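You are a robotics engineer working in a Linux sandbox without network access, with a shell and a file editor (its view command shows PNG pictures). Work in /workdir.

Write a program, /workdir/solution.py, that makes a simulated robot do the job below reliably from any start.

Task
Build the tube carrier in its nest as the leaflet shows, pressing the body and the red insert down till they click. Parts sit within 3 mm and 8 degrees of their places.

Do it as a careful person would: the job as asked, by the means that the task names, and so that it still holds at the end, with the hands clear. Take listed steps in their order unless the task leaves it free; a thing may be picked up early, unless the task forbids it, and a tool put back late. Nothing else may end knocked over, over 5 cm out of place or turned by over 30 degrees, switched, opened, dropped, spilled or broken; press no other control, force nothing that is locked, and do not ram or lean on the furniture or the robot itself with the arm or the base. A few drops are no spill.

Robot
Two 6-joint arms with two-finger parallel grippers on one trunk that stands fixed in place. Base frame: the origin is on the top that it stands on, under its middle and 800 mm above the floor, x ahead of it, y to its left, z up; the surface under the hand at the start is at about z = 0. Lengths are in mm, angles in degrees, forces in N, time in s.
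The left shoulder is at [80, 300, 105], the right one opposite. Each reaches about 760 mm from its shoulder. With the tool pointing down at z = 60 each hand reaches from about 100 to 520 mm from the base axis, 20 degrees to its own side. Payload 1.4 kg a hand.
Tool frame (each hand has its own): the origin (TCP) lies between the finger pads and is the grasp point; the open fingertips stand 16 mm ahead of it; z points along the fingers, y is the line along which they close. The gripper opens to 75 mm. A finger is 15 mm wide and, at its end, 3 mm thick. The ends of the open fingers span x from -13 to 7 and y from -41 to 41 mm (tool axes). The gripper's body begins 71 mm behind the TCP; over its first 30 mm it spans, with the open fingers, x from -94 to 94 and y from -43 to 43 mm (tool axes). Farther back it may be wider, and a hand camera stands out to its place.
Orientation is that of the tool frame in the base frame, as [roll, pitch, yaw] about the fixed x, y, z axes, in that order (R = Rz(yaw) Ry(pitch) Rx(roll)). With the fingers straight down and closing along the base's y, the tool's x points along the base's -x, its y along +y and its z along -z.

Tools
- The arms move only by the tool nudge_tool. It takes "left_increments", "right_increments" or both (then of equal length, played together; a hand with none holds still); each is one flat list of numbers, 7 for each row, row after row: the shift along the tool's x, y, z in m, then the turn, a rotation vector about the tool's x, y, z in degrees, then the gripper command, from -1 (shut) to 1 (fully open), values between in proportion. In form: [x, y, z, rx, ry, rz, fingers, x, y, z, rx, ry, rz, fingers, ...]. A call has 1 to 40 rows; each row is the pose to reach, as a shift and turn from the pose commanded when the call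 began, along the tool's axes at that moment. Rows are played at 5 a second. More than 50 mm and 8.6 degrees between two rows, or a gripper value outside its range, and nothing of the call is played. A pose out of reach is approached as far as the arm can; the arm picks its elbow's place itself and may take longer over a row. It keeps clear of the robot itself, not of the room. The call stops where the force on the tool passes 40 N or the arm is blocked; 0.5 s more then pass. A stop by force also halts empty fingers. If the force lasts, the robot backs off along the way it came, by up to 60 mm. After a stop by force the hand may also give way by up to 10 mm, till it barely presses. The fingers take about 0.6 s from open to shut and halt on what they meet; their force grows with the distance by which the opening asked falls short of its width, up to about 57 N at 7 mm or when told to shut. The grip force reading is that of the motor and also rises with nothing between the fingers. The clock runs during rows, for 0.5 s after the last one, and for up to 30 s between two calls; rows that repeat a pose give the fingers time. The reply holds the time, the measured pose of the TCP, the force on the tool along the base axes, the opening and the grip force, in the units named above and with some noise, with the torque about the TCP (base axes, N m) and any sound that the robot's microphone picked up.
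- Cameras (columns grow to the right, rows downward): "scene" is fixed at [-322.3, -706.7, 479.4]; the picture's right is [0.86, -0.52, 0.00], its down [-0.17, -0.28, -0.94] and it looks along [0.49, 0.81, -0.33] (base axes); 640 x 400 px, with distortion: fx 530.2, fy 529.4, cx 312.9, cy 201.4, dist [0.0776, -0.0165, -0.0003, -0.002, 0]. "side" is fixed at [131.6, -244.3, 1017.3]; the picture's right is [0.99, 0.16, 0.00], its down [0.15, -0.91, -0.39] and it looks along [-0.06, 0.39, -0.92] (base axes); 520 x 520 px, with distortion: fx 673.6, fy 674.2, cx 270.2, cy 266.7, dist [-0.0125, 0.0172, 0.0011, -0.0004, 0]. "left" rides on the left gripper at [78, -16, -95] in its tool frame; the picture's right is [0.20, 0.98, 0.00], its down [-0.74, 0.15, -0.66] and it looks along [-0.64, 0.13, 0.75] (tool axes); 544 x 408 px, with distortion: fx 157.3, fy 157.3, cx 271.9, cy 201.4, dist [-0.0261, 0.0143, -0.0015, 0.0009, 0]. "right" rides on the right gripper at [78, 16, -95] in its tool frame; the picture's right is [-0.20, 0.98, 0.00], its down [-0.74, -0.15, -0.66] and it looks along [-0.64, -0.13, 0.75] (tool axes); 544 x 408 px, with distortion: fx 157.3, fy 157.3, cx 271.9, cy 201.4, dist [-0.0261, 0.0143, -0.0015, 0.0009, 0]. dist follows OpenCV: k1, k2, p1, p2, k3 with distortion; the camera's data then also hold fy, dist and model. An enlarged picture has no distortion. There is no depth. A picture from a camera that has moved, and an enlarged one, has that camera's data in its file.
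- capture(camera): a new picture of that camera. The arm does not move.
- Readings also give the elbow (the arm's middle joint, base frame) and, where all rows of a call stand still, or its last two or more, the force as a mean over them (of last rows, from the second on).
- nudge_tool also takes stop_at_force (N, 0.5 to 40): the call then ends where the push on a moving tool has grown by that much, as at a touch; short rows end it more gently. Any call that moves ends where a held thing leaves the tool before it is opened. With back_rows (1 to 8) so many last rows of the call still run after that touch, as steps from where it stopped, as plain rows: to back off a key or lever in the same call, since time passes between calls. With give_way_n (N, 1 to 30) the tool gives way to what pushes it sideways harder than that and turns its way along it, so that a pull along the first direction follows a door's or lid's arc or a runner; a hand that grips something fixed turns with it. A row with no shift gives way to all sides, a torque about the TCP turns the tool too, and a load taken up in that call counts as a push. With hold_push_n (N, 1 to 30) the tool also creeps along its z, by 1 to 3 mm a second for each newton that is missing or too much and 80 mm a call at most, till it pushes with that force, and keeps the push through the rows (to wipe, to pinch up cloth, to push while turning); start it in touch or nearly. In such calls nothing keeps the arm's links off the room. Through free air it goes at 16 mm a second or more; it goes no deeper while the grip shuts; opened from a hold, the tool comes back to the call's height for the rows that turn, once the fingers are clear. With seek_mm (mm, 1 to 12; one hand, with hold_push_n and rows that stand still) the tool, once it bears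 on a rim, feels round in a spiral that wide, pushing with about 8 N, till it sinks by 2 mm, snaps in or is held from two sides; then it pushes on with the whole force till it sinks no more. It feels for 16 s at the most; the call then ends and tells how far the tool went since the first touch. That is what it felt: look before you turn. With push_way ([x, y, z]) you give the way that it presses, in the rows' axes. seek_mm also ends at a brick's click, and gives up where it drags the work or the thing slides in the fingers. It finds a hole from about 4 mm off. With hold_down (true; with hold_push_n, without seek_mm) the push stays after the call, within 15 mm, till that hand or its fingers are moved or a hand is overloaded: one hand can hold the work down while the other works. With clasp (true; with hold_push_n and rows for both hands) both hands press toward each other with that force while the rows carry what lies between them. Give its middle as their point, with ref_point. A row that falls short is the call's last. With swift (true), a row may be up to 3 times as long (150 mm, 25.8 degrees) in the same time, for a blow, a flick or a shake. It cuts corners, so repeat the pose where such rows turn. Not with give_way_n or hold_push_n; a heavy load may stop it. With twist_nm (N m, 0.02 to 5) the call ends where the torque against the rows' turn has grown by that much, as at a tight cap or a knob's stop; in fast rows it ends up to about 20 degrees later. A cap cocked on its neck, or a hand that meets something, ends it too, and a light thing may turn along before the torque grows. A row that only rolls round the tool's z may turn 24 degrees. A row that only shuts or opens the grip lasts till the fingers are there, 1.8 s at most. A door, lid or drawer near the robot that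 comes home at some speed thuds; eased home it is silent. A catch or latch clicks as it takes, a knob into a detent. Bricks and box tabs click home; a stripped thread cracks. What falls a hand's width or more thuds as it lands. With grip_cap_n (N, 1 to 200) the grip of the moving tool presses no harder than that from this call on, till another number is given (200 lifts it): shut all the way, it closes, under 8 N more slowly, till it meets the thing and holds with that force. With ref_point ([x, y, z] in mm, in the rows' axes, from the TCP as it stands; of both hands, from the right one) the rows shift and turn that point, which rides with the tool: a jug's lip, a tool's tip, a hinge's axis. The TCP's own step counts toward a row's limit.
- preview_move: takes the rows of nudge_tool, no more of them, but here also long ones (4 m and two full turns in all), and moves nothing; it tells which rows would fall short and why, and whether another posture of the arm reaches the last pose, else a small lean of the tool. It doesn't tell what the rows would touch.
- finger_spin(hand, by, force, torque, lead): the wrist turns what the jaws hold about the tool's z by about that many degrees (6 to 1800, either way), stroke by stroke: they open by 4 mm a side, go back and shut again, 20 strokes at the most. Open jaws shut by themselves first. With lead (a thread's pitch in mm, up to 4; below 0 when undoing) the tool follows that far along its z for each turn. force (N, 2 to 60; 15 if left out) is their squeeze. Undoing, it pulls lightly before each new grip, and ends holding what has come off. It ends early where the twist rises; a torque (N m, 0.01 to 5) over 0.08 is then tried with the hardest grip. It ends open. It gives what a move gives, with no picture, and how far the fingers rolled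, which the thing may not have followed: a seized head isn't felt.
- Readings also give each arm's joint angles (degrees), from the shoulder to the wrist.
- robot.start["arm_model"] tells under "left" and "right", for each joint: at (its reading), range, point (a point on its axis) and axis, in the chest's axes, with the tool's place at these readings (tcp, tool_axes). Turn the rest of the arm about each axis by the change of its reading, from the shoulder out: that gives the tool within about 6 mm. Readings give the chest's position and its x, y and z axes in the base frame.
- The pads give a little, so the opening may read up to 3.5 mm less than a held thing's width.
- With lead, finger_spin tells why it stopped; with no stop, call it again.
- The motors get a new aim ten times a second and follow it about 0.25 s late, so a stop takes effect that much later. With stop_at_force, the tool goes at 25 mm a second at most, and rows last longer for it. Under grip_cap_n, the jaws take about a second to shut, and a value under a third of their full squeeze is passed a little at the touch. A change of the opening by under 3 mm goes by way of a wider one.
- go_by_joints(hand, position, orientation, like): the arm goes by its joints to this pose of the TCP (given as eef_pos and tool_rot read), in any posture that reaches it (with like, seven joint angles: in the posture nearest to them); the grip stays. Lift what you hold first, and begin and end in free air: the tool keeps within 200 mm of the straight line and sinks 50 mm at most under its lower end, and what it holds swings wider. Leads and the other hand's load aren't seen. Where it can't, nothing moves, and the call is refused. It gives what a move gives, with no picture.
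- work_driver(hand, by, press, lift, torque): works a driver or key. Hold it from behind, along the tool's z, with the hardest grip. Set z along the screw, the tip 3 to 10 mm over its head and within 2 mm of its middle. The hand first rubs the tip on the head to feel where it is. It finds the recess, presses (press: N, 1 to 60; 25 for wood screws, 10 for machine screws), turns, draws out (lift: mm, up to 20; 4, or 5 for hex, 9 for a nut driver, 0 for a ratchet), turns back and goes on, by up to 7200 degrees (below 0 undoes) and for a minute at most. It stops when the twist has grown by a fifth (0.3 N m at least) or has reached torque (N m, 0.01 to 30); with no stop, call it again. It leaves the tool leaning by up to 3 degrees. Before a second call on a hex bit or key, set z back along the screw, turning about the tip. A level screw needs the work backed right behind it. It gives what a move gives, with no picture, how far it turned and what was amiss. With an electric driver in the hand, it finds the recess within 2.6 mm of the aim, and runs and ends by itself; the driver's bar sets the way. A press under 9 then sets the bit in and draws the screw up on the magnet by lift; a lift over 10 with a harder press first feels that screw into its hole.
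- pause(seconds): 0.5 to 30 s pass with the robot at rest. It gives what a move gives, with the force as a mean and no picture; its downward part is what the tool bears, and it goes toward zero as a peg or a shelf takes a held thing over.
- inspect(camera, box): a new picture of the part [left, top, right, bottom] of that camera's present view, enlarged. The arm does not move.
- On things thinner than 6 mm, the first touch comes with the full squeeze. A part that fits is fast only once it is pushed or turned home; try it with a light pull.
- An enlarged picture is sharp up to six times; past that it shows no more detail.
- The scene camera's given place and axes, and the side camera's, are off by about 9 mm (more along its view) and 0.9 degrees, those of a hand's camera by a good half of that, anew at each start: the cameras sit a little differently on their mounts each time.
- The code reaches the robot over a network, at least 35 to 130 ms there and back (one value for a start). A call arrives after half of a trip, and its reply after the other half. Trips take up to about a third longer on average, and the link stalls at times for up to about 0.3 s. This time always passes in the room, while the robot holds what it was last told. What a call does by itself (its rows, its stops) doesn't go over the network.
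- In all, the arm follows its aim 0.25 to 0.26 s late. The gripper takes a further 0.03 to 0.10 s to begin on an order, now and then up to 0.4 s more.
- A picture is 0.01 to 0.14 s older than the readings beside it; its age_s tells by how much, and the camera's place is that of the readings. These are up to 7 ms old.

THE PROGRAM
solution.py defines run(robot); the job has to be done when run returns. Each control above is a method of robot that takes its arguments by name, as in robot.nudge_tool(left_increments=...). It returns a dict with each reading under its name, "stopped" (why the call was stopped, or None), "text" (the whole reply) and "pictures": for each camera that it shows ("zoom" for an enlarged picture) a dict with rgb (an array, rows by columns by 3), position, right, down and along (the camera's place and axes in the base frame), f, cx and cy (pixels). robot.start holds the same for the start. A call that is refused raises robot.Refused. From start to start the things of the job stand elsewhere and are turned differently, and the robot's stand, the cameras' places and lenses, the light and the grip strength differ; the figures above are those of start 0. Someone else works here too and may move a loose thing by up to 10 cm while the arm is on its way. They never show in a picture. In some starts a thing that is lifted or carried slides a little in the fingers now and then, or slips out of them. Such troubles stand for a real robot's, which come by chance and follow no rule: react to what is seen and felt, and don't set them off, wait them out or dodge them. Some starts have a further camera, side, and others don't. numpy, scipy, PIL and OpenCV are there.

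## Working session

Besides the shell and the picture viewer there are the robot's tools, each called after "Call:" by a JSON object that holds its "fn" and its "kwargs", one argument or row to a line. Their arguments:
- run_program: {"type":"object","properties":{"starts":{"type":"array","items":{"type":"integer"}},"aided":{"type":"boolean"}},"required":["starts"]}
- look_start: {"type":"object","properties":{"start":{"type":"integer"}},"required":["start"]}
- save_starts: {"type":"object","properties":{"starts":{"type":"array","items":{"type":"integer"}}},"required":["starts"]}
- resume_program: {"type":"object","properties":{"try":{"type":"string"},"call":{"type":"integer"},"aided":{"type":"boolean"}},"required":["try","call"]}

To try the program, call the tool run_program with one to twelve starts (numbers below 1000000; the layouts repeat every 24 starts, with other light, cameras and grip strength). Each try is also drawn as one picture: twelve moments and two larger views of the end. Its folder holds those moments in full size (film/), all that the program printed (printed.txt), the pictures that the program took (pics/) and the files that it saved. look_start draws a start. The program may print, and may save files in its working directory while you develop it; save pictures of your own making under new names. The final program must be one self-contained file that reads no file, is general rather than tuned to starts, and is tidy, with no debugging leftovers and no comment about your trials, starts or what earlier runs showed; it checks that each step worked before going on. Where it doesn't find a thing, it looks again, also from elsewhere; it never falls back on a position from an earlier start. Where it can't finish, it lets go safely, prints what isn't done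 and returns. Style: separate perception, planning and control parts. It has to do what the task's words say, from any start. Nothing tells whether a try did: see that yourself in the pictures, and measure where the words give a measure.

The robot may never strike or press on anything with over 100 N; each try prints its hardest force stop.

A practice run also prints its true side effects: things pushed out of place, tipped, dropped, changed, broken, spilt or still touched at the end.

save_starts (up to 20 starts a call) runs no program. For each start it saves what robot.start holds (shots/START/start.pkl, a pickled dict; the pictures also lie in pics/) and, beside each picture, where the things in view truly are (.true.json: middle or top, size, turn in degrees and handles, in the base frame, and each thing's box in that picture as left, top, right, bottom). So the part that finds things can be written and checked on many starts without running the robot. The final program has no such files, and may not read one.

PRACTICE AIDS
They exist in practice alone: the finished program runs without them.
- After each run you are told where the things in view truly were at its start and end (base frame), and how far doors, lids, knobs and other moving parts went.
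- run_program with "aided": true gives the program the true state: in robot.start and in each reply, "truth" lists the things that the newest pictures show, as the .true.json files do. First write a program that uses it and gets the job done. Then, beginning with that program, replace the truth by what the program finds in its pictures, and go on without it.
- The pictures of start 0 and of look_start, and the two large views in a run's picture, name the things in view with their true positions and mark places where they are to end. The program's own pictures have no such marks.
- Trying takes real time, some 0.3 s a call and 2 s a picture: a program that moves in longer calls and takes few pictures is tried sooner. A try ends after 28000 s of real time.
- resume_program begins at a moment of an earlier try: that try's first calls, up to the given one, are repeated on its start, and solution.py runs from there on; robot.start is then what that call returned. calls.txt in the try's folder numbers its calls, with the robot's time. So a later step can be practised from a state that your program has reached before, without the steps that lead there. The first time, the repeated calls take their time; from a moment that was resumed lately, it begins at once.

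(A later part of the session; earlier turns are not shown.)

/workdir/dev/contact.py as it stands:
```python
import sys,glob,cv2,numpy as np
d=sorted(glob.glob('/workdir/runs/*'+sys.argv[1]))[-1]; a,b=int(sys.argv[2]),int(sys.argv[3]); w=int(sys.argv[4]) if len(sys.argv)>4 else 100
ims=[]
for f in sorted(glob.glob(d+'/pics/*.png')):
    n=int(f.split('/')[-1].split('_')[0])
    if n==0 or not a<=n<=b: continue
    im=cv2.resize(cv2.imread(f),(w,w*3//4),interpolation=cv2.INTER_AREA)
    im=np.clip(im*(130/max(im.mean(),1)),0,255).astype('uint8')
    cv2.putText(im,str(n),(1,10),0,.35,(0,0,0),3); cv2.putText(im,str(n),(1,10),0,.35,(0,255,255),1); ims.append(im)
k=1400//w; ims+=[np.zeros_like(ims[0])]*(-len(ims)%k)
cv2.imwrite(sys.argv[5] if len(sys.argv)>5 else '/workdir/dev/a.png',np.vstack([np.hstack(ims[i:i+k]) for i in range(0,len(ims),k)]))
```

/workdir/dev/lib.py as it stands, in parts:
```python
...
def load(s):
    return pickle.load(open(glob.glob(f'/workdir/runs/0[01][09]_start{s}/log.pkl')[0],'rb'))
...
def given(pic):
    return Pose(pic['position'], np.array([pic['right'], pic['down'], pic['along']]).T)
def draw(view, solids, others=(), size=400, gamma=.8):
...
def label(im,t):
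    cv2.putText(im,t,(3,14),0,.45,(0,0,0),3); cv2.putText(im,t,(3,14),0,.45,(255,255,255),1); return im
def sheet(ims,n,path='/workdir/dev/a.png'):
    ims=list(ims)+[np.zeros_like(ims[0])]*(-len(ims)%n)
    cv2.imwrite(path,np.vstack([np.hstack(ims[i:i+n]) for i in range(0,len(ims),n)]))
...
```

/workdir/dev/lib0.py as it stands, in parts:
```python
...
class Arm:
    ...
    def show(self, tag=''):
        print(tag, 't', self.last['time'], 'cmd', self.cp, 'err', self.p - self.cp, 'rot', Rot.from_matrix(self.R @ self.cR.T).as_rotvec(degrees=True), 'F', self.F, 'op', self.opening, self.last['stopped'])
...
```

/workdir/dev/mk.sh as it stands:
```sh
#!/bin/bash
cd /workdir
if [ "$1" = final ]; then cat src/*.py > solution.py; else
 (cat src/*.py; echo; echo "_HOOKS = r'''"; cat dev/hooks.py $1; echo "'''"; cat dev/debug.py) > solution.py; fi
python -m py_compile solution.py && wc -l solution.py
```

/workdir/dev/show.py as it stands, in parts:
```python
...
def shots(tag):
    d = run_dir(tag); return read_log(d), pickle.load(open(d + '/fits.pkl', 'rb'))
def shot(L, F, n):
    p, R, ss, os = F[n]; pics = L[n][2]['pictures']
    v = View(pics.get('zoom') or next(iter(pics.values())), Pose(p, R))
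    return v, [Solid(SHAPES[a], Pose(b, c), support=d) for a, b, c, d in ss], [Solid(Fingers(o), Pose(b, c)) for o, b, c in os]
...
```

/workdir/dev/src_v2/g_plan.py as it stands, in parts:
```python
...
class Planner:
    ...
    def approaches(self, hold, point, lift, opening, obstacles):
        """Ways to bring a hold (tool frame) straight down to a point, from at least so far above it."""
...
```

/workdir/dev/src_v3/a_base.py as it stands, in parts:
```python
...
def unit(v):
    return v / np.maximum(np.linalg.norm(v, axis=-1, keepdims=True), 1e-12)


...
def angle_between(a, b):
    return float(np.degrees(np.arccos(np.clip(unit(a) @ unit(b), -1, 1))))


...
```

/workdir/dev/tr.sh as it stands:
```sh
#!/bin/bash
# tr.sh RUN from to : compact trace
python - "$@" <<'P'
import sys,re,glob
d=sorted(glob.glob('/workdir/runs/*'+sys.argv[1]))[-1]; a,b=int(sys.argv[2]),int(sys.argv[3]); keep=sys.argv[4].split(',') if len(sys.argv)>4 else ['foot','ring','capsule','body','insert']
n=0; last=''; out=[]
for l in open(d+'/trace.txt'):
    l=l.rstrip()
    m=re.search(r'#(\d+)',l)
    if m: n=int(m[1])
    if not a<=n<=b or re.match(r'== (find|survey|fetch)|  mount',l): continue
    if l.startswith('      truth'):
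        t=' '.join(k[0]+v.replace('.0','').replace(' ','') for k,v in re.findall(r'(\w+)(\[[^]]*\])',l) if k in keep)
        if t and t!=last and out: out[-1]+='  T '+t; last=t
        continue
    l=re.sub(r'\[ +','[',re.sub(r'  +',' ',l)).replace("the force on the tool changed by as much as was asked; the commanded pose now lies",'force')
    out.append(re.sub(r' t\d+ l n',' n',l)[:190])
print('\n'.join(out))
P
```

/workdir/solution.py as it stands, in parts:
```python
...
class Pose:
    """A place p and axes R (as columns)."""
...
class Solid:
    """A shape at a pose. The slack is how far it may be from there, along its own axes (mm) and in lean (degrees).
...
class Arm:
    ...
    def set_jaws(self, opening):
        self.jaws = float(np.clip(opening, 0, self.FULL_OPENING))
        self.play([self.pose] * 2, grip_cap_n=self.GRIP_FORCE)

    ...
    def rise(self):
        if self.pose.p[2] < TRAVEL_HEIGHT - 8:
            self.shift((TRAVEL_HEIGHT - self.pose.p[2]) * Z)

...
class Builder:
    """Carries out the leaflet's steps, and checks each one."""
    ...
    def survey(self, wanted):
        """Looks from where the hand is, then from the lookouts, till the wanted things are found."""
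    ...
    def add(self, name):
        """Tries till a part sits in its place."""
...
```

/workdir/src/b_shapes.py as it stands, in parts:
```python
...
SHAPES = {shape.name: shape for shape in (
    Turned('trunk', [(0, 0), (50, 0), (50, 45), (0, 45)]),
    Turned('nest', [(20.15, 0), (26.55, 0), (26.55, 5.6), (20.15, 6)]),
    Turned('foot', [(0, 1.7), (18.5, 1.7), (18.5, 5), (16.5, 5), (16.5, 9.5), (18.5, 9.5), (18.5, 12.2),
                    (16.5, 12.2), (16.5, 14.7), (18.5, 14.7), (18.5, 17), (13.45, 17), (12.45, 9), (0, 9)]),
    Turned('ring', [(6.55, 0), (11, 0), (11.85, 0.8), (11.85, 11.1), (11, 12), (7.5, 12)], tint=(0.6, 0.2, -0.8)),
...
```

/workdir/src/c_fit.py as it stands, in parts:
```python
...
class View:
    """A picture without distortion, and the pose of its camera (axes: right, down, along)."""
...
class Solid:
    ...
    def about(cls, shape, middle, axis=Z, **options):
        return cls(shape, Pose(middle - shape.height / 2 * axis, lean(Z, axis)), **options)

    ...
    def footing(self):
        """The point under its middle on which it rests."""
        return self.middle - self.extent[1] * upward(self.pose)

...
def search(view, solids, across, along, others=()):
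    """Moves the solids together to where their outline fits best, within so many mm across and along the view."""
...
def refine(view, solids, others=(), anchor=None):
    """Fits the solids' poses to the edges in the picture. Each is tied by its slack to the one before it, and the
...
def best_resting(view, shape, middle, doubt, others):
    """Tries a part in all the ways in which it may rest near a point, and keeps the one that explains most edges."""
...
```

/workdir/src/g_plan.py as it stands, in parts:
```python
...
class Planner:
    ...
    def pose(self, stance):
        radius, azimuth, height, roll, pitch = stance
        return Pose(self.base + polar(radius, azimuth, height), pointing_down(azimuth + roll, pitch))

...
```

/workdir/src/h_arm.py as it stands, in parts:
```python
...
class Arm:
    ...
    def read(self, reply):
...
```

View /workdir/dev/a.png

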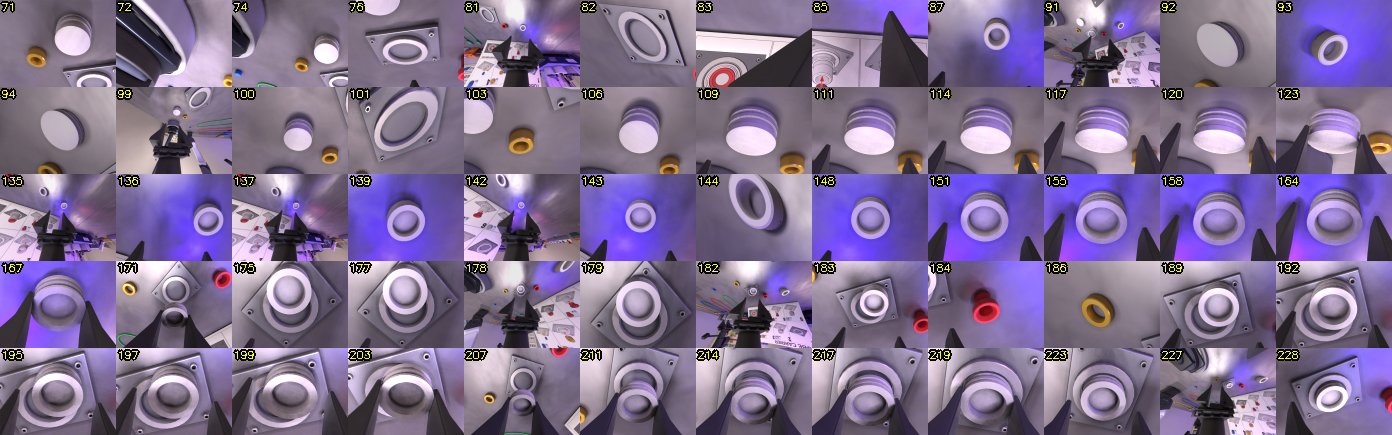

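```bash
cd /workdir && cat > dev/an48.py <<'E'
exec(open('/workdir/dev/lib.py').read())
import json
d='/workdir/runs/036_start62/pics/'
ims=[]
for n,px in ((60,(.52,.5)),(66,(.47,.5)),(70,(.5,.55)),(71,(.62,.42)),(94,(.52,.5))):
    j=json.load(open(d+'%03d_zoom.json'%n)); j['rgb']=cv2.imread(d+'%03d_zoom.png'%n)[:,:,::-1].copy()
    v=View(j,given(j)); uv=np.array(px)*v.size
    ray=v.pose.R@np.r_[(uv-v.centre)/v.focal,1]; mid=v.pose.p+ray*(12-v.pose.p[2])/ray[2]
    r=best_resting(v,SHAPES['foot'],mid,15,[])
    print(n,'mid',mid,'f',v.focal,'cam',v.pose.p,'->',r.middle,r.pose.axis,'sup %.2f ev %.1f vis %.0f'%(r.support,r.evidence,r.visible),'need',18.5**2/12, 'foot z',r.footing[2])
    ims.append(label(draw(v,[r],size=280),str(n)))
sheet(ims,5)
E
python dev/an48.py
```

```text
60 mid [92.05 95.82 12.  ] f 733.8 cam [119.1 164.8 199.9] -> [90.71 92.49  1.45] [-0.01 -0.02 -1.  ] sup 0.93 ev 38.5 vis 80 need 28.520833333333332 foot z -7.050817556410694
66 mid [87.18 87.86 12.  ] f 597.3 cam [-18.8 142.7 141.5] -> [97.19 82.75  3.58] [ 0.01 -0.02 -1.  ] sup 0.62 ev 24.1 vis 145 need 28.520833333333332 foot z -4.923061590603124
70 mid [86.9  85.97 12.  ] f 804.8 cam [-18.8 142.9 141.3] -> [96.81 82.99  4.05] [ 0.01 -0.01 -1.  ] sup 0.59 ev 20.0 vis 147 need 28.520833333333332 foot z -4.450458480096048
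71 mid [89.14 85.68 12.  ] f 730.2 cam [-18.8 143.  141.3] -> [96.94 83.    3.93] [ 0.01 -0.02 -1.  ] sup 0.61 ev 23.6 vis 146 need 28.520833333333332 foot z -4.5707763212414445
94 mid [88.47 96.23 12.  ] f 801.3 cam [124.6 213.9 218.9] -> [88.17 92.39  0.87] [-0.   -0.02 -1.  ] sup 0.77 ev 35.2 vis 111 need 28.520833333333332 foot z -7.632230519057867
```

View /workdir/dev/a.png

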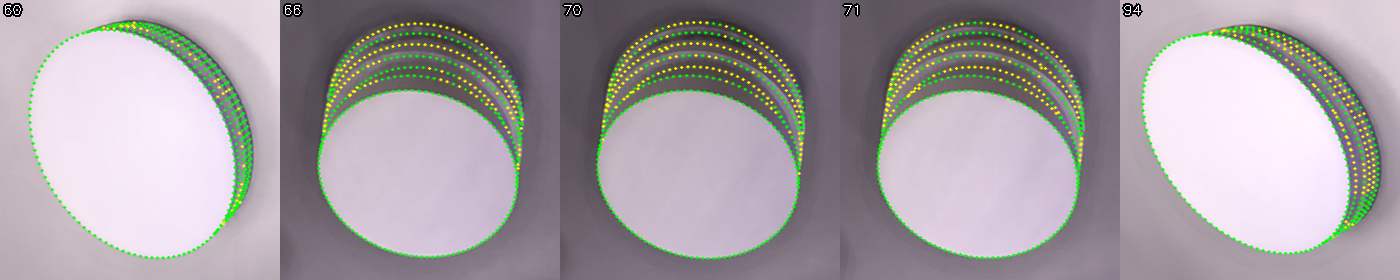

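```bash
cd /workdir && python dev/contact.py 036_start65 80 433 93 dev/a.png; python dev/contact.py 036_start64 180 377 93 dev/b.png; python dev/contact.py 036_start61 148 230 93 dev/c1.png;  python dev/contact.py 036_start63 20 70 93 dev/c2.png; python dev/contact.py 036_start66 24 48 93 dev/c3.png; python dev/contact.py 036_start69 130 165 93 dev/c4.png; python dev/contact.py 036_start71 125 140 93 dev/c5.png; python - <<'E'
import cv2,numpy as np
ims=[cv2.imread(f'/workdir/dev/c{i}.png') for i in range(1,6)]
cv2.imwrite('/workdir/dev/c.png',np.vstack([np.vstack([i,np.zeros((8,i.shape[1],3),'uint8')]) for i in ims]))
E
```

```text
(no output)
```

View /workdir/dev/a.png

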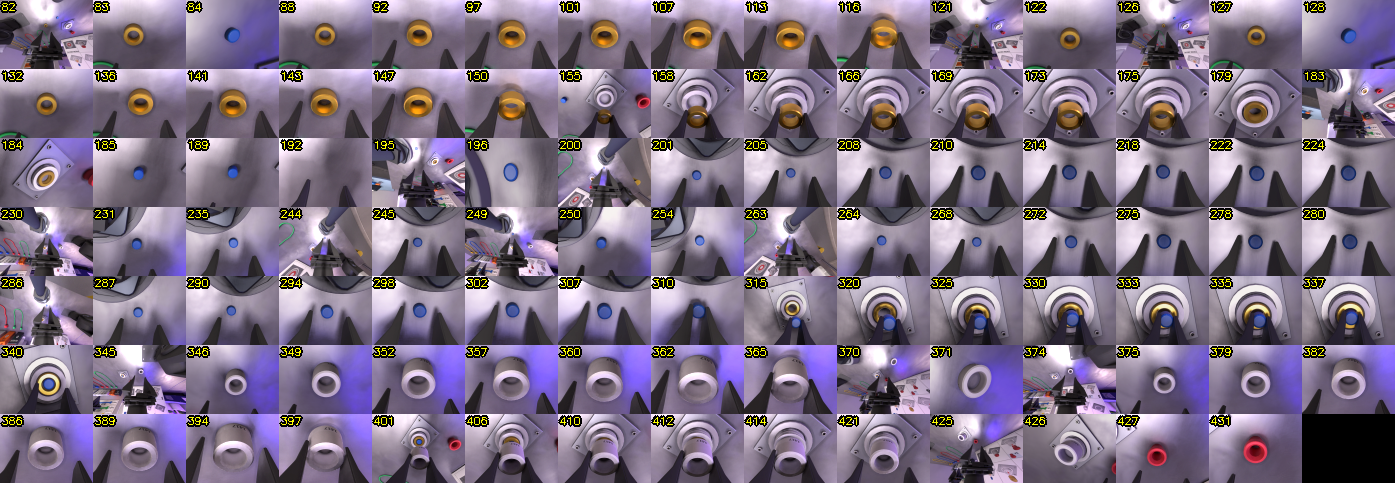

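View /workdir/dev/b.png

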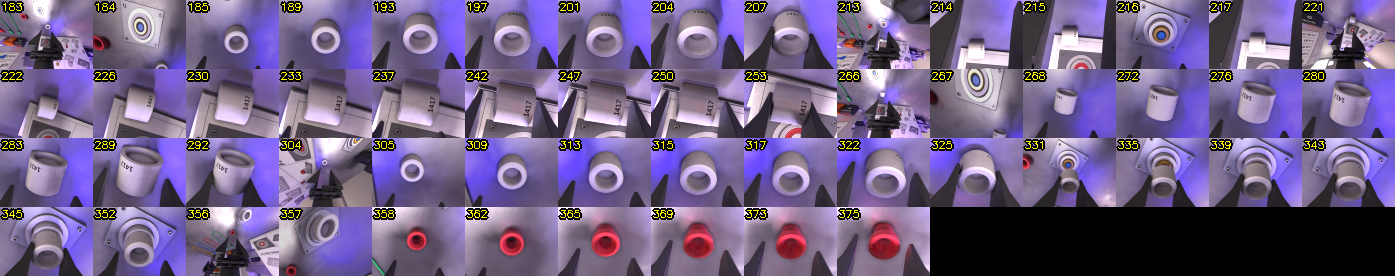

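View /workdir/dev/c.png

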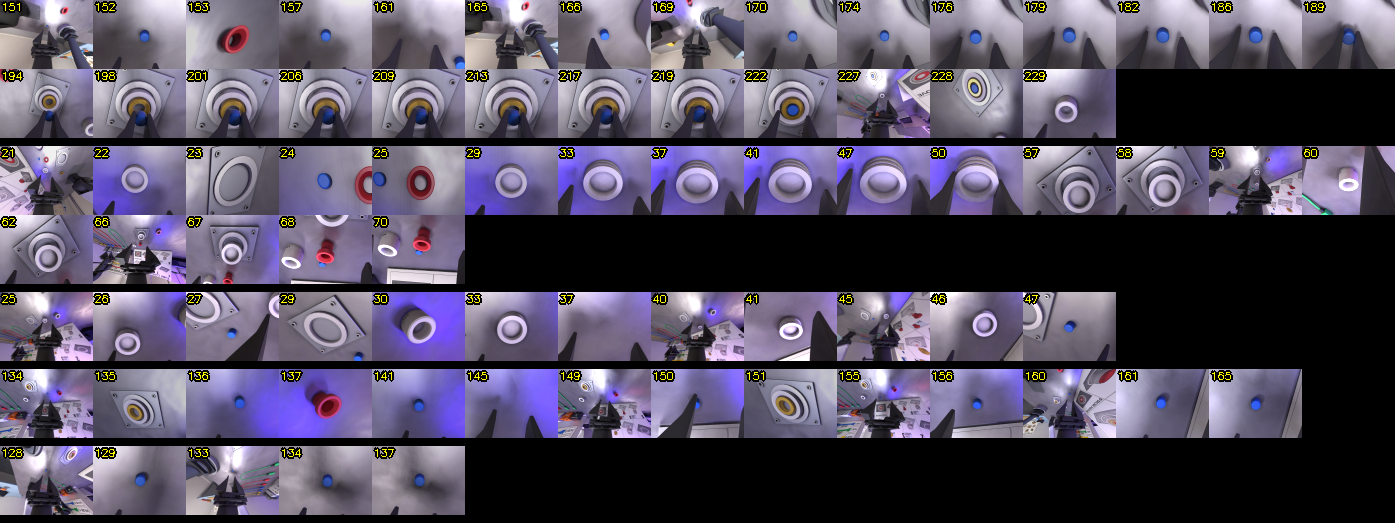

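```bash
cd /workdir && tail -2 runs/036_start65/calls.txt; ls runs/036_start65/pics | tail -2; sed -n 190,200p runs/036_start65/calls.txt
cat > dev/resume65.py <<'E'
_first = pickle.load(open('/workdir/shots/65/start.pkl', 'rb'))
def _run_from(robot):
    now = robot.robot.pause(seconds=0.5)
    robot.start = _first
    b = Builder(robot); b.arm.read(now); b.arm.jaws = 75
    b.arm.rise(); b.arm.set_jaws(75)
    b.survey(('nest', 'body', 'insert'))
    b.bench.seen.pop('foot', None); b.bench.seen.pop('ring', None)
    b.bench.seen.setdefault('nest', Solid(SHAPES['nest'], Pose((183, 49, 6))))
    b.bench.built = {'foot': np.zeros(2), 'ring': np.zeros(2)}
    b.bench.upset = True
    b.add('capsule')
run = _run_from
E
sed -i "s/b.survey(('nest', 'body', 'insert'))/b.survey(('body', 'insert'))/" dev/resume65.py; dev/mk.sh dev/resume65.py
```

```text
432 517.3 s preview_move
433 519.9 s nudge_tool
473_zoom.json
473_zoom.png
190 192.6 s nudge_tool
191 192.7 s inspect
192 194.0 s nudge_tool
193 194.8 s nudge_tool
194 195.6 s nudge_tool
195 195.7 s inspect
196 197.6 s nudge_tool
197 197.7 s inspect
198 199.3 s nudge_tool
199 200.9 s nudge_tool
200 206.2 s preview_move
1796 solution.py
```

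Call:
{"fn": "save_starts", "kwargs": {
  "starts": [65]
}}

```text
shots/65: start.pkl, pics/000_scene.true.json, pics/000_right.true.json, pics/000_left.true.json, pics/000_side.true.json
```

```bash
cd /workdir && python - <<'E'
import glob
d='runs/036_start65'
P=sorted(int(f.split('/')[-1].split('_')[0]) for f in glob.glob(d+'/pics/*.png') if '/000_' not in f)
C=[l.split() for l in open(d+'/calls.txt')]
K=[c for c in C if c[-1] in('inspect','capture')]
print(len(P),len(K))
print([(p,int(c[0])) for p,c in zip(P,K) if 183<=p<=312])
print(' '.join(c[0]+c[-1][0] for c in C[165:290]))
E
```

```text
145 145
[(183, 160), (184, 161), (185, 162), (189, 165), (192, 168), (195, 171), (196, 172), (200, 175), (201, 176), (205, 179), (208, 182), (210, 184), (214, 188), (218, 191), (222, 195), (224, 197), (230, 202), (231, 203), (235, 206), (244, 214), (245, 215), (249, 218), (250, 219), (254, 222), (263, 231), (264, 232), (268, 235), (272, 239), (275, 242), (278, 245), (280, 247), (286, 252), (287, 253), (290, 256), (294, 259), (298, 263), (302, 267), (307, 272), (310, 275)]
166n 167n 168i 169n 170n 171c 172i 173p 174n 175c 176i 177p 178n 179i 180n 181n 182i 183n 184i 185n 186n 187n 188i 189n 190n 191i 192n 193n 194n 195i 196n 197i 198n 199n 200p 201n 202c 203i 204p 205n 206i 207n 208n 209n 210n 211n 212p 213n 214c 215i 216p 217n 218c 219i 220p 221n 222i 223n 224n 225n 226n 227n 228n 229p 230n 231c 232i 233p 234n 235i 236n 237n 238n 239i 240n 241n 242i 243n 244n 245i 246n 247i 248n 249n 250p 251n 252c 253i 254p 255n 256i 257n 258n 259i 260n 261n 262n 263i 264n 265n 266n 267i 268n 269n 270n 271n 272i 273n 274n 275i 276n 277p 278n 279i 280n 281n 282n 283n 284i 285n 286n 287n 288n 289i 290n
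```

Call:
{"fn": "resume_program", "kwargs": {
  "try": "036_start65",
  "call": 170,
  "aided": true
}}

```text
start 65: the program ran to its end; ended at 739 s after 219 calls; force stops 0; side effects: none; picture: runs/038_start65/film.png
truly, at the start (base frame, mm): ribbed carrier foot middle [110.0, 99.0, 9.0], turned 20.0 degrees; brass ballast ring middle [134.0, -100.0, 6.0], turned 119.0 degrees; blue chip capsule middle [109.0, -18.0, 6.0], turned 16.0 degrees; numbered carrier body middle [148.0, 197.0, 15.0], turned -115.0 degrees; red funnel insert middle [256.0, 95.0, 14.0], turned -148.0 degrees; red plug middle [377.0, -327.0, 7.0], turned -90.0 degrees; red plug middle [377.0, -263.0, 7.0], turned -90.0 degrees; blue plug middle [377.0, -393.0, 7.0], turned -90.0 degrees; green plug middle [377.0, -197.0, 7.0], turned -90.0 degrees; carrier leaflet middle [447.0, 228.0, 133.0], turned -88.0 degrees; red lead middle [250.0, -295.0, 3.0]; green plug middle [377.0, -133.0, 7.0], turned -90.0 degrees; green lead middle [250.0, -165.0, 3.0]
truly, at the end (base frame, mm): ribbed carrier foot middle [183.0, 49.0, 15.0], turned 23.0 degrees; brass ballast ring middle [183.0, 48.0, 21.0], turned 89.0 degrees; blue chip capsule middle [54.0, 48.0, 6.0], turned 17.0 degrees; numbered carrier body middle [148.0, 197.0, 15.0], turned -115.0 degrees; red funnel insert middle [256.0, 95.0, 14.0], turned -148.0 degrees; red plug middle [377.0, -327.0, 7.0], turned -90.0 degrees; red plug middle [377.0, -263.0, 7.0], turned -90.0 degrees; blue plug middle [377.0, -393.0, 7.0], turned -90.0 degrees; green plug middle [377.0, -197.0, 7.0], turned -90.0 degrees; red lead middle [250.0, -295.0, 3.0]; green plug middle [377.0, -133.0, 7.0], turned -90.0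 degrees; green lead middle [250.0, -165.0, 3.0]; carrier leaflet middle [447.0, 228.0, 133.0], turned -88.0 degrees
; short by 13.0 mm an
#217 row 1 (row 1: the arm would meet the robot's body; short by 15.0 mm an
#218 row 1 (row 1: the arm would meet the robot's body; short by 15.0 mm an
#218 !! grip: the hand does not get there
#218 !! add: the hand does not get there
Traceback (most recent call last):
  File "solution.py", line 1788, in run
    _run(_Rec(robot))
    ~~~~^^^^^^^^^^^^^
  File "<string>", line 46, in _run_from
  File "solution.py", line 1775, in new
    r = old(self, *a, **kw)
  File "solution.py", line 1655, in add
    raise Failure(trouble)
<run_path>.Failure: the hand does not get there

END calls 218 pics 74 t 739 real 975 cpu 410 mem 174
```

```bash
cd /workdir; grep -E "way \[|!!|refreshed|short|recognise" runs/038_start65/trace.txt | sed -E 's/  +/ /g; s/\[ /[/g' | sed -E "s/ F\[[^]]*\]//; s/\{'[^:]*: .row [0-9]+ \(row [0-9]+: the arm would meet the robot.s body;/BODY/; s/clutter.*//; s/lean\[[^]]*\]//; s/axis.*mid/mid/" | cut -c1-125 | head -90
```

```text
 way [249.4 -89.8 105. 128.4 -27.3] clear 14 merit 3 open 28
 #22 recognise near [54.9 45.4 8.6] -> capsule p[51.2 38.7 -1.7]  sup 0.68 mid [51.2 37.2 4.1] ev 3 OK
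 refreshed trunk trunk p[0. 0. 0.]  sup 0.00 
 way [264.1 -90.8 105. 122. -12.7] clear 5 merit -3 open 49
#29 !! grip: the capsule has moved
 way [257.1 -90.9 105. 128.1 -29.2] clear 9 merit -1 open 49
 #37 recognise near [49.7 37.4 11.4] -> capsule p[52. 36.7 3.7]  sup 0.78 mid [51.9 37.1 9.7] ev 4 OK
 refreshed trunk trunk p[-1.7 -12.4 5.3]  sup 0.65 
 way [259.3 -90.2 105. 107.4 -27.8] clear 9 merit -0 open 28
#53 !! grip: the fingers met something at the capsule
 #55 t258 l n4 d[36.9 -6. -69.1] g40 -> p[55.7 45.2 34.7] op40.2 BODY short by 9.0 mm and 0.0 degrees)"}
 way [259.8 -91. 105. 77.8 -19.4] clear 6 merit -1 open 21
 #59 recognise near [49.4 40. -0.3] -> capsule p[49.3 38.6 3.8]  sup 0.75 mid [49.4 38.8 9.8] ev 4 OK
 refreshed trunk trunk p[-6. -9.1 3.2]  sup 0.66 
 way [262. -90.9 105. 78.3 -21. ] clear 6 merit -1 open 21
 #63 t279 l n3 d[-19.1 3.3 51.3] g21 -> p[56.8 35.9 65.1] op20.5 BODY short by 13.0 mm and 0.0 degrees)"}
 #64 t280 l n1 d[-3.8 3.5 15.1] g21 -> p[56.7 35.9 65.1] op20.5 BODY short by 16.0 mm and 0.0 degrees)"}
 #65 t281 l n1 d[-3.9 3.5 15. ] g21 -> p[56.7 35.9 65.1] op20.5 BODY short by 17.0 mm and 0.0 degrees)"}
#65 !! grip: the hand does not get there
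 way [257.9 -90.7 105. 107.9 -29.9] clear 8 merit -1 open 28
 #71 recognise near [48.8 39.1 7.1] -> capsule p[51.3 37.6 1.8]  sup 0.73 mid [51.2 38. 7.8] ev 3 OK
 refreshed trunk trunk p[-3.8 -11.1 3. ]  sup 0.65 
 way [258.6 -90.3 105. 107.5 -28.8] clear 10 merit 1 open 28
#86 !! grip: the fingers met something at the capsule
 way [259.9 -90.9 105. 77.8 -20.4] clear 7 merit -0 open 21
 #93 recognise near [49.7 40. -3.1] -> capsule p[48.8 38.6 1.3]  sup 0.75 mid [49. 38.8 7.3] ev 4 OK
 refreshed trunk trunk p[-7.3 -8.8 2.6]  sup 0.68 
 way [262. -91. 105. 78.2 -21.5] clear 6 merit -0 open 21
 #97 t338 l n3 d[-20.7 3.2 52.5] g21 -> p[56.1 38. 65.2] op21.3 BODY short by 14.0 mm and 0.0 degrees)"}
 #98 t339 l n1 d[-5.7 1.4 15.1] g21 -> p[56. 38.1 65.2] op21.3 BODY short by 16.0 mm and 0.0 degrees)"}
 #99 t340 l n1 d[-5.8 1.4 15.1] g21 -> p[56. 38.1 65.2] op21.3 BODY short by 16.0 mm and 0.0 degrees)"}
#99 !! grip: the hand does not get there
 way [256.8 -91.3 105. 128.8 -22.5] clear 13 merit 5 open 28
 #105 recognise near [49. 39.1 6.6] -> capsule p[51. 35.5 6.3]  sup 0.80 mid [50.9 35.8 12.3] ev 5 OK
 refreshed trunk trunk p[-3. -13.4 5. ]  sup 0.65 
 way [260.7 -90.4 105. 107.5 -28.1] clear 9 merit -0 open 28
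#112 !! grip: the capsule has moved
 way [256.2 -91.1 105. -41.1 23.4] clear 1 merit -5 open 49
 #120 recognise near [51.2 38.9 5.5] -> capsule p[51. 34.8 7.7]  sup 0.82 mid [50.8 34.8 13.7] ev 7 OK
 refreshed trunk trunk p[-3. -13.4 5. ]  sup 0.65 
 way [266.8 -90.4 105. 78.7 -26.1] clear 5 merit -4 open 21
 way [266.8 -90.4 105. 78.7 -26.1] clear 5 merit -4 open 21
 #124 recognise near [50.8 34.8 13.7] -> capsule p[49.9 39.2 0.5]  sup 0.75 mid [50. 39.5 6.5] ev 4 OK
 refreshed trunk trunk p[-5.8 -9.5 2.3]  sup 0.74 
 way [255.8 -91.4 105. -41. 22.9] clear 1 merit -6 open 49
 #128 t432 l n3 d[-9.4 3.2 51.8] g21 -> p[53.7 37.4 66.5] op21.3 BODY short by 13.0 mm and 0.0 degrees)"}
 #129 t433 l n1 d[-3. 1.4 14. ] g21 -> p[53.9 37.5 66.6] op21.3 BODY short by 14.0 mm and 0.0 degrees)"}
 #130 t434 l n1 d[-2.9 1.3 14.1] g21 -> p[53.9 37.5 66.5] op21.3 BODY short by 14.0 mm and 0.0 degrees)"}
#130 !! grip: the hand does not get there
 way [260.5 -90.4 105. 107.7 -30.3] clear 9 merit 0 open 28
 #136 recognise near [50.1 36.2 9.7] -> capsule p[52.2 38.2 -12.9]  sup 0.65 mid [52.3 39.3 -7. ] ev 3 OK
 refreshed trunk trunk p[-3.2 -18.5 -4.5]  sup 0.56 
 way [257.7 -91.6 105. 89.9 -0.2] clear 6 merit 4 open 28
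 #140 t460 l n3 d[0.9 10.5 53.3] g28 -> p[51.8 42.5 65.4] op28.3 BODY short by 11.0 mm and 0.0 degrees)"}
 #141 t461 l n1 d[-0.2 2.9 13.7] g28 -> p[52.8 42.7 64.3] op28.3 BODY short by 13.0 mm and 0.0 degrees)"}
 #142 t462 l n1 d[0.4 2.5 12.7] g28 -> p[51.9 42.7 64.3] op28.3 BODY short by 13.0 mm and 0.0 degrees)"}
#142 !! grip: the hand does not get there
 way [258.3 -91.2 105. -41.4 27.7] clear 6 merit 0 open 28
 #148 recognise near [50.8 35.1 10.1] -> capsule p[51.4 35.2 9.1]  sup 0.81 mid [51.3 35.2 15.1] ev 7 OK
 refreshed trunk trunk p[-3.2 -18.5 -4.5]  sup 0.56 
 way [265.1 -91.9 105. 50. 1.1] clear -2 merit -3 open 21
 way [265.1 -91.9 105. 50. 1.1] clear -2 merit -3 open 21
 #152 recognise near [51.3 35.2 15.1] -> capsule p[48.2 36.6 6.2]  sup 0.76 mid [48.2 36.8 12.2] ev 5 OK
 refreshed trunk trunk p[-3.2 -18.5 -4.5]  sup 0.56 
 way [263.3 -92.5 105. 49.9 1.1] clear -1 merit -2 open 21
 #156 t535 l n3 d[2.6 1. 48.6] g21 -> p[48.3 34.7 68.6] op21.0 BODY short by 11.0 mm and 0.0 degrees)"}
 #157 t536 l n1 d[1.3 1.3 12.8] g21 -> p[48.3 34.8 68.6] op21.0 BODY short by 13.0 mm and 0.0 degrees)"}
 #158 t537 l n1 d[1.2 1.3 12.8] g21 -> p[48.3 34.8 68.6] op21.0 BODY short by 13.0 mm and 0.0 degrees)"}
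#158 !! grip: the hand does not get there
 way [260.1 -91.8 105. -40.9 21.6] clear 3 merit -4 open 49
 #173 recognise near [48. 35.7 13.7] -> capsule p[49.9 34.9 7.3]  sup 0.81 mid [49.7 34.8 13.3] ev 7 OK
 refreshed trunk trunk p[-3.2 -18.5 -4.5]  sup 0.56 
 way [260.3 -91. 105. 128.5 -26.4] clear 16 merit 4 open 28
 way [260.3 -91. 105. 128.5 -26.4] clear 16 merit 4 open 28
 #177 recognise near [49.7 34.8 13.3] -> capsule p[51.2 36.1 4.7]  sup 0.80 mid [51. 36.5 10.7] ev 4 OK
 refreshed trunk trunk p[-2.7 -13.3 4.6]  sup 0.64 
 way [260. -90.4 105. 107.5 -27.9] clear 9 merit -0 open 28
#193 !! grip: the fingers met something at the capsule
 way [253.4 -93.7 105. -127.6 -31.5] clear -2 merit -13 open 21
#195 !! get_over: the way is blocked
 way [262.5 -90.8 105. 57.1 -25.3] clear 4 merit -5 open 21
 #200 recognise near [49.6 40.1 -1.9] -> capsule p[49.3 39.5 -12.8]  sup 0.63 mid [50.1 39.2 -6.8] ev 3 OK
 refreshed trunk trunk p[-13.4 -4. -4.4]  sup 0.53 
 way [259.5 -91.1 105. 129.1 -14.6] clear 6 merit 1 open 28
 way [259.5 -91.1 105. 129.1 -14.6] clear 6 merit 1 open 28
 #204 recognise near [50.1 39.2 -6.8] -> capsule p[50.7 35.8 5.4]  sup 0.85 mid [50.6 36.1 11.3] ev 6 OK
 refreshed trunk trunk p[-3.4 -12.8 4. ]  sup 0.63 
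 way [259.2 -91.3 105. -41.1 22. ] clear -0 merit -7 open 49
 way [259.2 -91.3 105. -41.1 22. ] clear -0 merit -7 open 49
 #208 recognise near [50.6 36.1 11.3] -> capsule p[50.6 35.6 8.4]  sup 0.80 mid [50.5 35.6 14.4] ev 7 OK
```

```bash
cd /workdir && dev/tr.sh 038_start65 22 54 capsule | cut -c1-230 | sed -E 's/ lean\[[^]]*\]//'; dev/tr.sh 038_start65 82 87 capsule | cut -c1-230;  dev/tr.sh 038_start65 108 112 capsule | cut -c1-230
```

```text
 #22 recognise near [54.9 45.4 8.6] -> capsule p[51.2 38.7 -1.7] sup 0.68 axis [0. -2.6 9.7] mid [51.2 37.2 4.1] ev 3 OK
 refreshed trunk trunk p[0. 0. 0.] sup 0.00 clutter [] leaflet [328.9 323.4 0. ]
 way [264.1 -90.8 105. 122. -12.7] clear 5 merit -3 open 49  T c[54,48,6]
 #24 n3 d[12.9 -6.7 5.7] g49 -> p[53.2 36.6 105.6] F[0.4 1.3 -0.5] op49.4
== grip #24 t216
 #25 look capsule p[49.9 43.3 -3.6] sup 0.50 in tool [-24.9 -16.5 105.4]
 #26 n4 d[-13.7 -16.6 57.8] g49 -> p[54.9 32. 46.7] F[0.3 0.2 0.6] op49.4
 #27 n1 d[-1.4 0.5 2.5] g49 -> p[54.7 34.6 43.1] F[-1.3 -0.2 -0.5] op49.4
 #28 n1 d[0.2 -0.3 -1. ] g49 -> p[54.6 34.7 43. ] F[0.1 0.9 0.3] op49.4
 #29 look capsule p[51.5 50. -8.9] sup 0.19 in tool [-17. 3. 51.4]
#29 !! grip: the capsule has moved
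== recover #29 t219
 #30 n2 d[0. 0. 0.] g61 -> p[54.7 34.5 43. ] F[-0.4 1.4 -0.4] op61.3
 #31 n4 d[13.5 13.6 -59. ] g61 -> p[55.7 34.6 103. ] F[-0.1 0.7 -0.9] op61.3
== pick capsule #31 t222
== get_over capsule #31 t222
 #33 identify [('capsule', 0.89)] [51. 39. 0.] -> capsule p[49.7 37.1 5.4] sup 0.85
 way [257.1 -90.9 105. 128.1 -29.2] clear 9 merit -1 open 49
 #35 n3 d[-4.2 7.3 -1.3] g49 -> p[56.9 42.5 106.8] F[-1.3 -0.7 -1. ] op49.0
 #37 recognise near [49.7 37.4 11.4] -> capsule p[52. 36.7 3.7] sup 0.78 axis [-0.3 0.7 10. ] mid [51.9 37.1 9.7] ev 4 OK
 refreshed trunk trunk p[-1.7 -12.4 5.3] sup 0.65 clutter [] leaflet [328.9 323.4 0. ]
 way [259.3 -90.2 105. 107.4 -27.8] clear 9 merit -0 open 28
 #39 n4 d[-1.4 -2.7 1.4] g28 -> p[58.4 41.1 104.1] F[-0.1 -0.1 0.5] op27.9
== grip #39 t244
 #40 look capsule p[52. 38.4 -11. ] sup 0.70 in tool [-47.9 7.9 104.6]
 #41 n4 d[-32.2 7.8 58.3] g28 -> p[56.6 42.6 38.7] F[0. 0.7 0. ] op27.9
 #42 n1 d[-2. 0.7 0.7] g28 -> p[57.8 44.2 37.4] F[-1.7 -0.5 0.6] op27.9
 #43 look capsule p[49.7 38.9 2. ] sup 0.57 in tool [-8.5 0. 35.7]
 #44 n1 d[0.7 0. 0.6] g28 -> p[57.1 44.7 36.1] F[-0.4 -0.2 0.6] op27.9
 #45 n1 d[1. -0.6 -0.7] g28 -> p[57.6 44.7 36.1] F[-0.5 0.5 0.1] op27.9
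 #46 n1 d[1.2 -0.5 -0.5] g28 -> p[57. 44.3 36.6] F[-0.5 -1. 0.9] op27.9
 #47 look capsule p[49.3 39.4 -6.9] sup 0.53 in tool [-12.8 0.6 42.6]
 #48 n1 d[-4.7 0.8 9.8] g28 -> p[57.5 43.3 29.2] F[1.1 -0.1 -1.1] op27.9
 #49 n1 d[-1.1 1.1 3.3] g28 -> p[57.4 43.7 26.3] F[0.2 -0.2 3.6] op27.8
 #50 n1 d[0.3 0.6 0.8] g28 -> p[57. 43.6 26.2] F[-0.7 -0.3 4. ] op27.8
 #51 look capsule p[48.9 39.4 -6.3] sup 0.65 in tool [-7.3 1. 32.9]
 #52 n6 d[-3.9 1. 9.5] g28 feel -> p[56.7 43.8 26.9] F[0.5 -0.2 -0.1] op27.9 {'stopped': "stopped in row 5 (left hand): force on the row's line, as far along as the tool got"}
 #53 look capsule p[49.3 39.5 -6.2] sup 0.69 in tool [-8.2 0.8 33.2]
#53 !! grip: the fingers met something at the capsule
== recover #53 t255
 #54 n2 d[0. 0. 0.] g40 -> p[56.8 44.3 26.4] F[-0.2 1.3 1.2] op40.2
 #82 n1 d[-1.9 0.2 2.8] g28 -> p[58. 44.5 27.5] F[-0.7 2. 8.7] op27.9  T c[54,48,6]
 #83 n1 d[-1.3 0.4 2.7] g28 -> p[57.9 44.4 27.4] F[-2.2 2.6 12. ] op28.0
 #84 look capsule p[49.7 39.5 -8.3] lean[0.6 4.7] sup 0.61 in tool [-9.3 0.3 35.8]
 #85 n7 d[-5.9 0.3 12.4] g28 feel -> p[56.5 46.5 29.2] F[-0.4 1.5 2.6] op28.2 {'stopped': "stopped in row 4 (left hand): force on the row's line, as far along as the tool got"}
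 #86 look capsule p[49.6 39.6 -9. ] lean[1.4 4.6] sup 0.61 in tool [-11.4 -2.1 37.7]
#86 !! grip: the fingers met something at the capsule
== recover #86 t308
 #87 n1 d[1.3 1.4 -2.4] g28 -> p[57. 47.3 29.8] F[-0.7 0.3 -0.8] op28.2
 #108 look capsule p[51.3 38.1 3.4] lean[-1.8 3.5] sup 0.72 in tool [-40.8 5.8 92.3]
 #109 n3 d[-24.9 5. 46.3] g28 -> p[58.6 40.3 51.5] F[0.3 -0.5 0.2] op28.2  T c[54,48,6]
 #110 n1 d[0.2 3.3 -0.2] g28 -> p[57. 43.9 50.2] F[0.2 0.5 0.6] op28.2
 #111 n1 d[0.4 -0.6 -1.3] g28 -> p[57.4 44.5 50.4] F[0.3 0.2 -0.4] op28.2
 #112 look capsule p[50.2 39.5 -2.6] lean[-1.8 3.4] sup 0.49 in tool [-17.4 0.3 50.8]
#112 !! grip: the capsule has moved
== recover #112 t361
```

```bash
cd /workdir && cat dev/show.py | head -20; python dev/show.py 038_start65 22 25 29 37 51 53 112 136
```

```text
# usage: show.py RUN n n n ...   -> dev/a.png with the fits drawn
exec(open('/workdir/dev/lib.py').read())
def run_dir(tag): return sorted(glob.glob('/workdir/runs/*%s' % tag))[-1]
def shots(tag):
    d = run_dir(tag); return read_log(d), pickle.load(open(d + '/fits.pkl', 'rb'))
def shot(L, F, n):
    p, R, ss, os = F[n]; pics = L[n][2]['pictures']
    v = View(pics.get('zoom') or next(iter(pics.values())), Pose(p, R))
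    return v, [Solid(SHAPES[a], Pose(b, c), support=d) for a, b, c, d in ss], [Solid(Fingers(o), Pose(b, c)) for o, b, c in os]
def picture(v, solids, others, dots=True):
    im = (255 * (np.clip(v.rgb[:, :, ::-1], 0, 255) / 255) ** .8).astype('uint8').copy()
    for s in solids if dots else ():
        P, T = s.outline(v, [o for o in (*solids, *others) if o is not s])
        if len(P) == 0: continue
        uv = v.project(P); off, cl = find_edges(v, uv, v.normals(P, T), 2)
        for p, o, w in zip(uv, off, cl):
            cv2.circle(im, (int(p[0] * 16), int(p[1] * 16)), 14, (0, 255, 0) if w > .3 and abs(o) < 1 else (0, 255, 255), -1, cv2.LINE_AA, 4)
    return cv2.resize(im, (544, 408))
if __name__ == '__main__' and 'show.py' in sys.argv[0]:
    ims = []
```

View /workdir/dev/a.png

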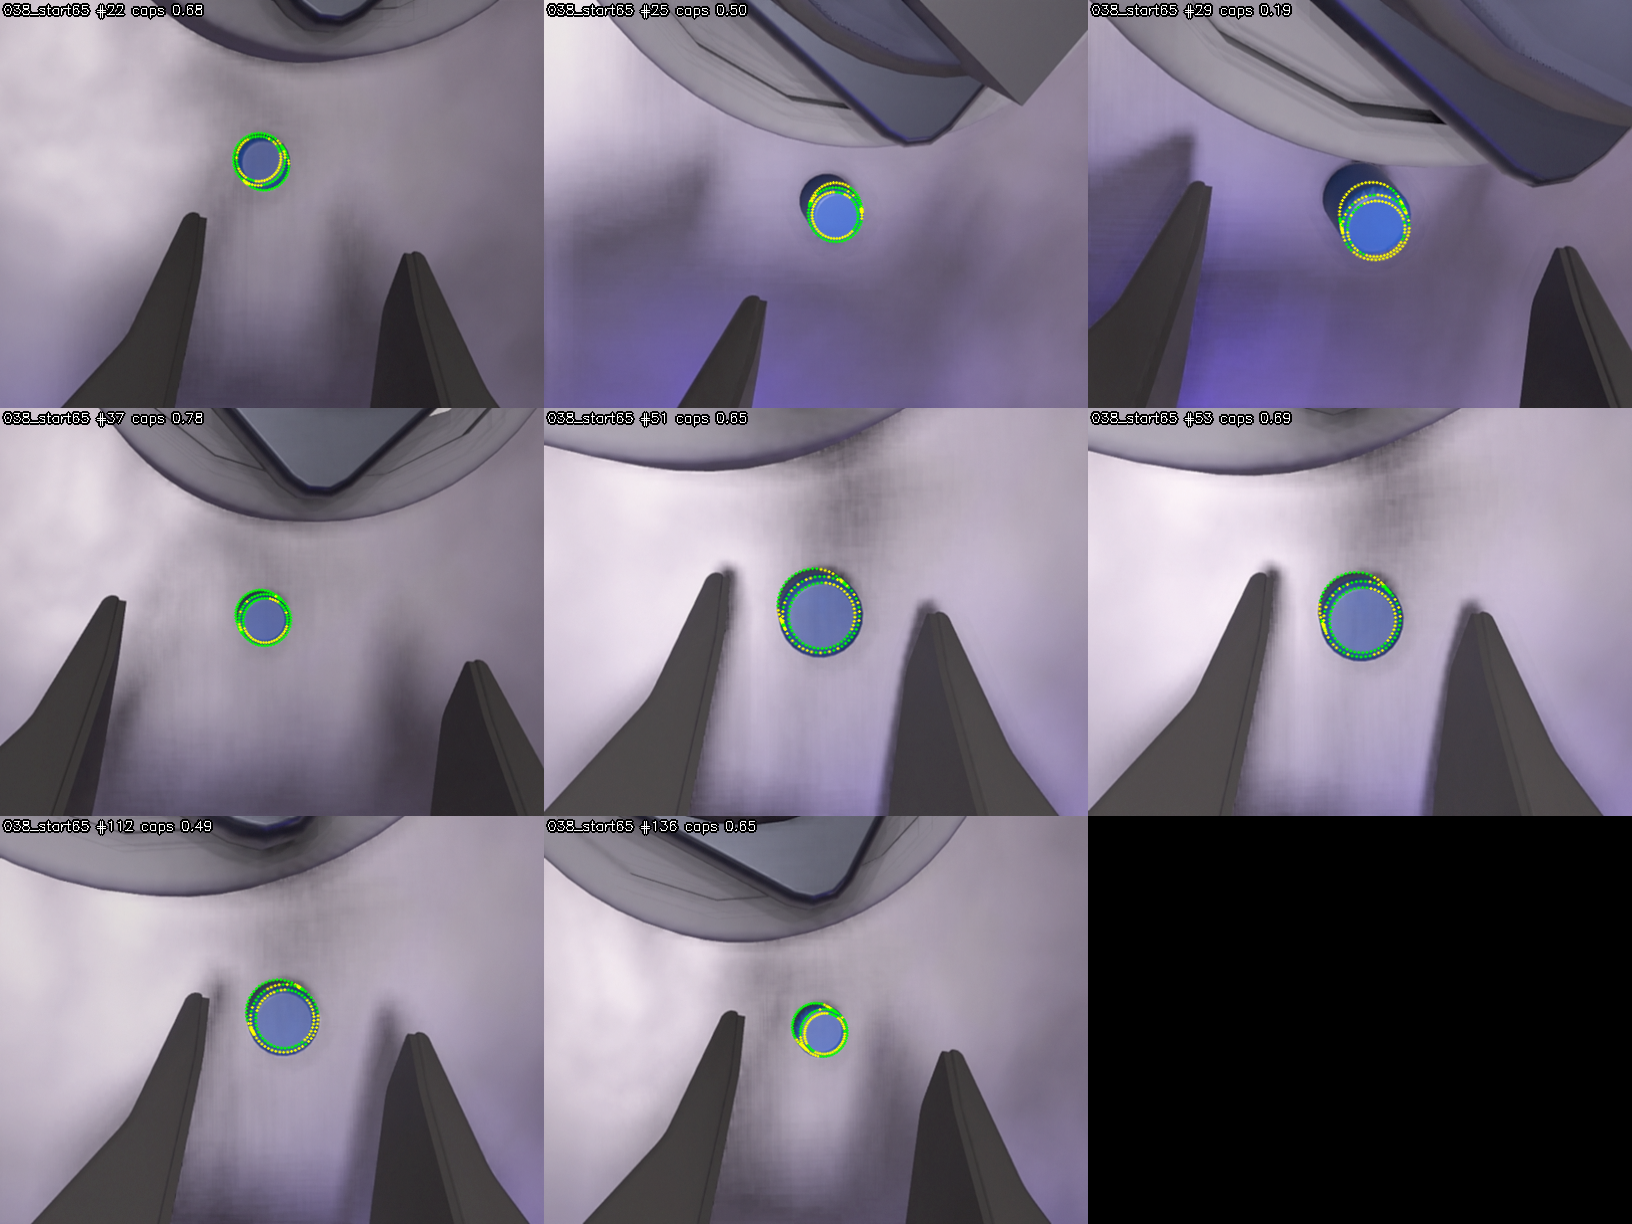

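```bash
cd /workdir && cat > dev/an49.py <<'E'
exec(open('/workdir/dev/show.py').read().split("if __name__")[0])
L,F=shots('038_start65')
for n in (22,25,29,37,40,43,47,51,53,84,108,112,136,200):
    v,ss,os_=shot(L,F,n); s=ss[0]; ray=unit(s.middle-v.pose.p); D=np.linalg.norm(s.middle-v.pose.p)
    row=[]
    for ax in (s.pose.axis,Z):
      res=[]
      for k in np.arange(-.16,.161,.04):
        g=Solid.about(s.shape,s.middle+k*D*ray,ax,slack=(5,5,5),lean_slack=.9)
        r=refine(v,search(v,[g],2,0,os_),os_)[0]; res.append((r.support,r.footing[2]))
      row.append(' '.join('%.2f@%.0f'%x for x in sorted(res,reverse=True)[:3]))
    print(n,'D%.0f view %.0f'%(D,angle_between(-ray,Z)),'was %.2f@%.0f tilt %.0f'%(s.support,s.footing[2],angle_between(s.pose.axis,Z)),'|',' | '.join(row))
E
python dev/an49.py
```

```text
22 D221 view 5 was 0.68@-2 tilt 15 | 0.68@-1 0.63@4 0.54@-9 | 0.63@-12 0.59@-18 0.52@-2
25 D219 view 20 was 0.50@-4 tilt 15 | 0.53@-28 0.47@-20 0.45@-12 | 0.70@12 0.68@6 0.59@20
29 D170 view 29 was 0.19@-9 tilt 15 | 0.37@15 0.30@-3 0.30@8 | 0.62@4 0.59@13 0.55@8
37 D220 view 6 was 0.78@4 tilt 4 | 0.75@4 0.70@-13 0.61@-4 | 0.54@-14 0.53@4 0.52@32
40 D232 view 5 was 0.70@-11 tilt 4 | 0.69@-11 0.60@-1 0.59@16 | 0.54@-2 0.51@7 0.47@-38
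43 D152 view 7 was 0.57@2 tilt 4 | 0.59@2 0.46@6 0.45@-3 | 0.52@6 0.45@-11 0.44@1
47 D160 view 7 was 0.53@-7 tilt 5 | 0.59@1 0.56@-11 0.55@-8 | 0.51@6 0.45@-10 0.44@-12
51 D149 view 7 was 0.65@-6 tilt 5 | 0.73@2 0.65@-6 0.59@-0 | 0.60@-10 0.60@-9 0.55@5
53 D150 view 8 was 0.69@-6 tilt 5 | 0.77@3 0.75@1 0.69@-7 | 0.63@-8 0.57@5 0.54@1
84 D153 view 6 was 0.61@-8 tilt 5 | 0.70@1 0.64@-9 0.50@-5 | 0.57@-11 0.45@-1 0.44@15
108 D218 view 6 was 0.72@3 tilt 4 | 0.72@3 0.63@-13 0.62@-4 | 0.51@3 0.50@31 0.44@-15
112 D170 view 7 was 0.49@-3 tilt 4 | 0.53@10 0.53@4 0.50@0 | 0.46@-11 0.43@16 0.43@3
136 D236 view 6 was 0.65@-13 tilt 11 | 0.66@-13 0.63@-4 0.60@-40 | 0.49@-14 0.48@-52 0.48@-4
200 D234 view 7 was 0.63@-13 tilt 9 | 0.65@-4 0.62@-13 0.56@-40 | 0.61@4 0.52@15 0.52@-4
```

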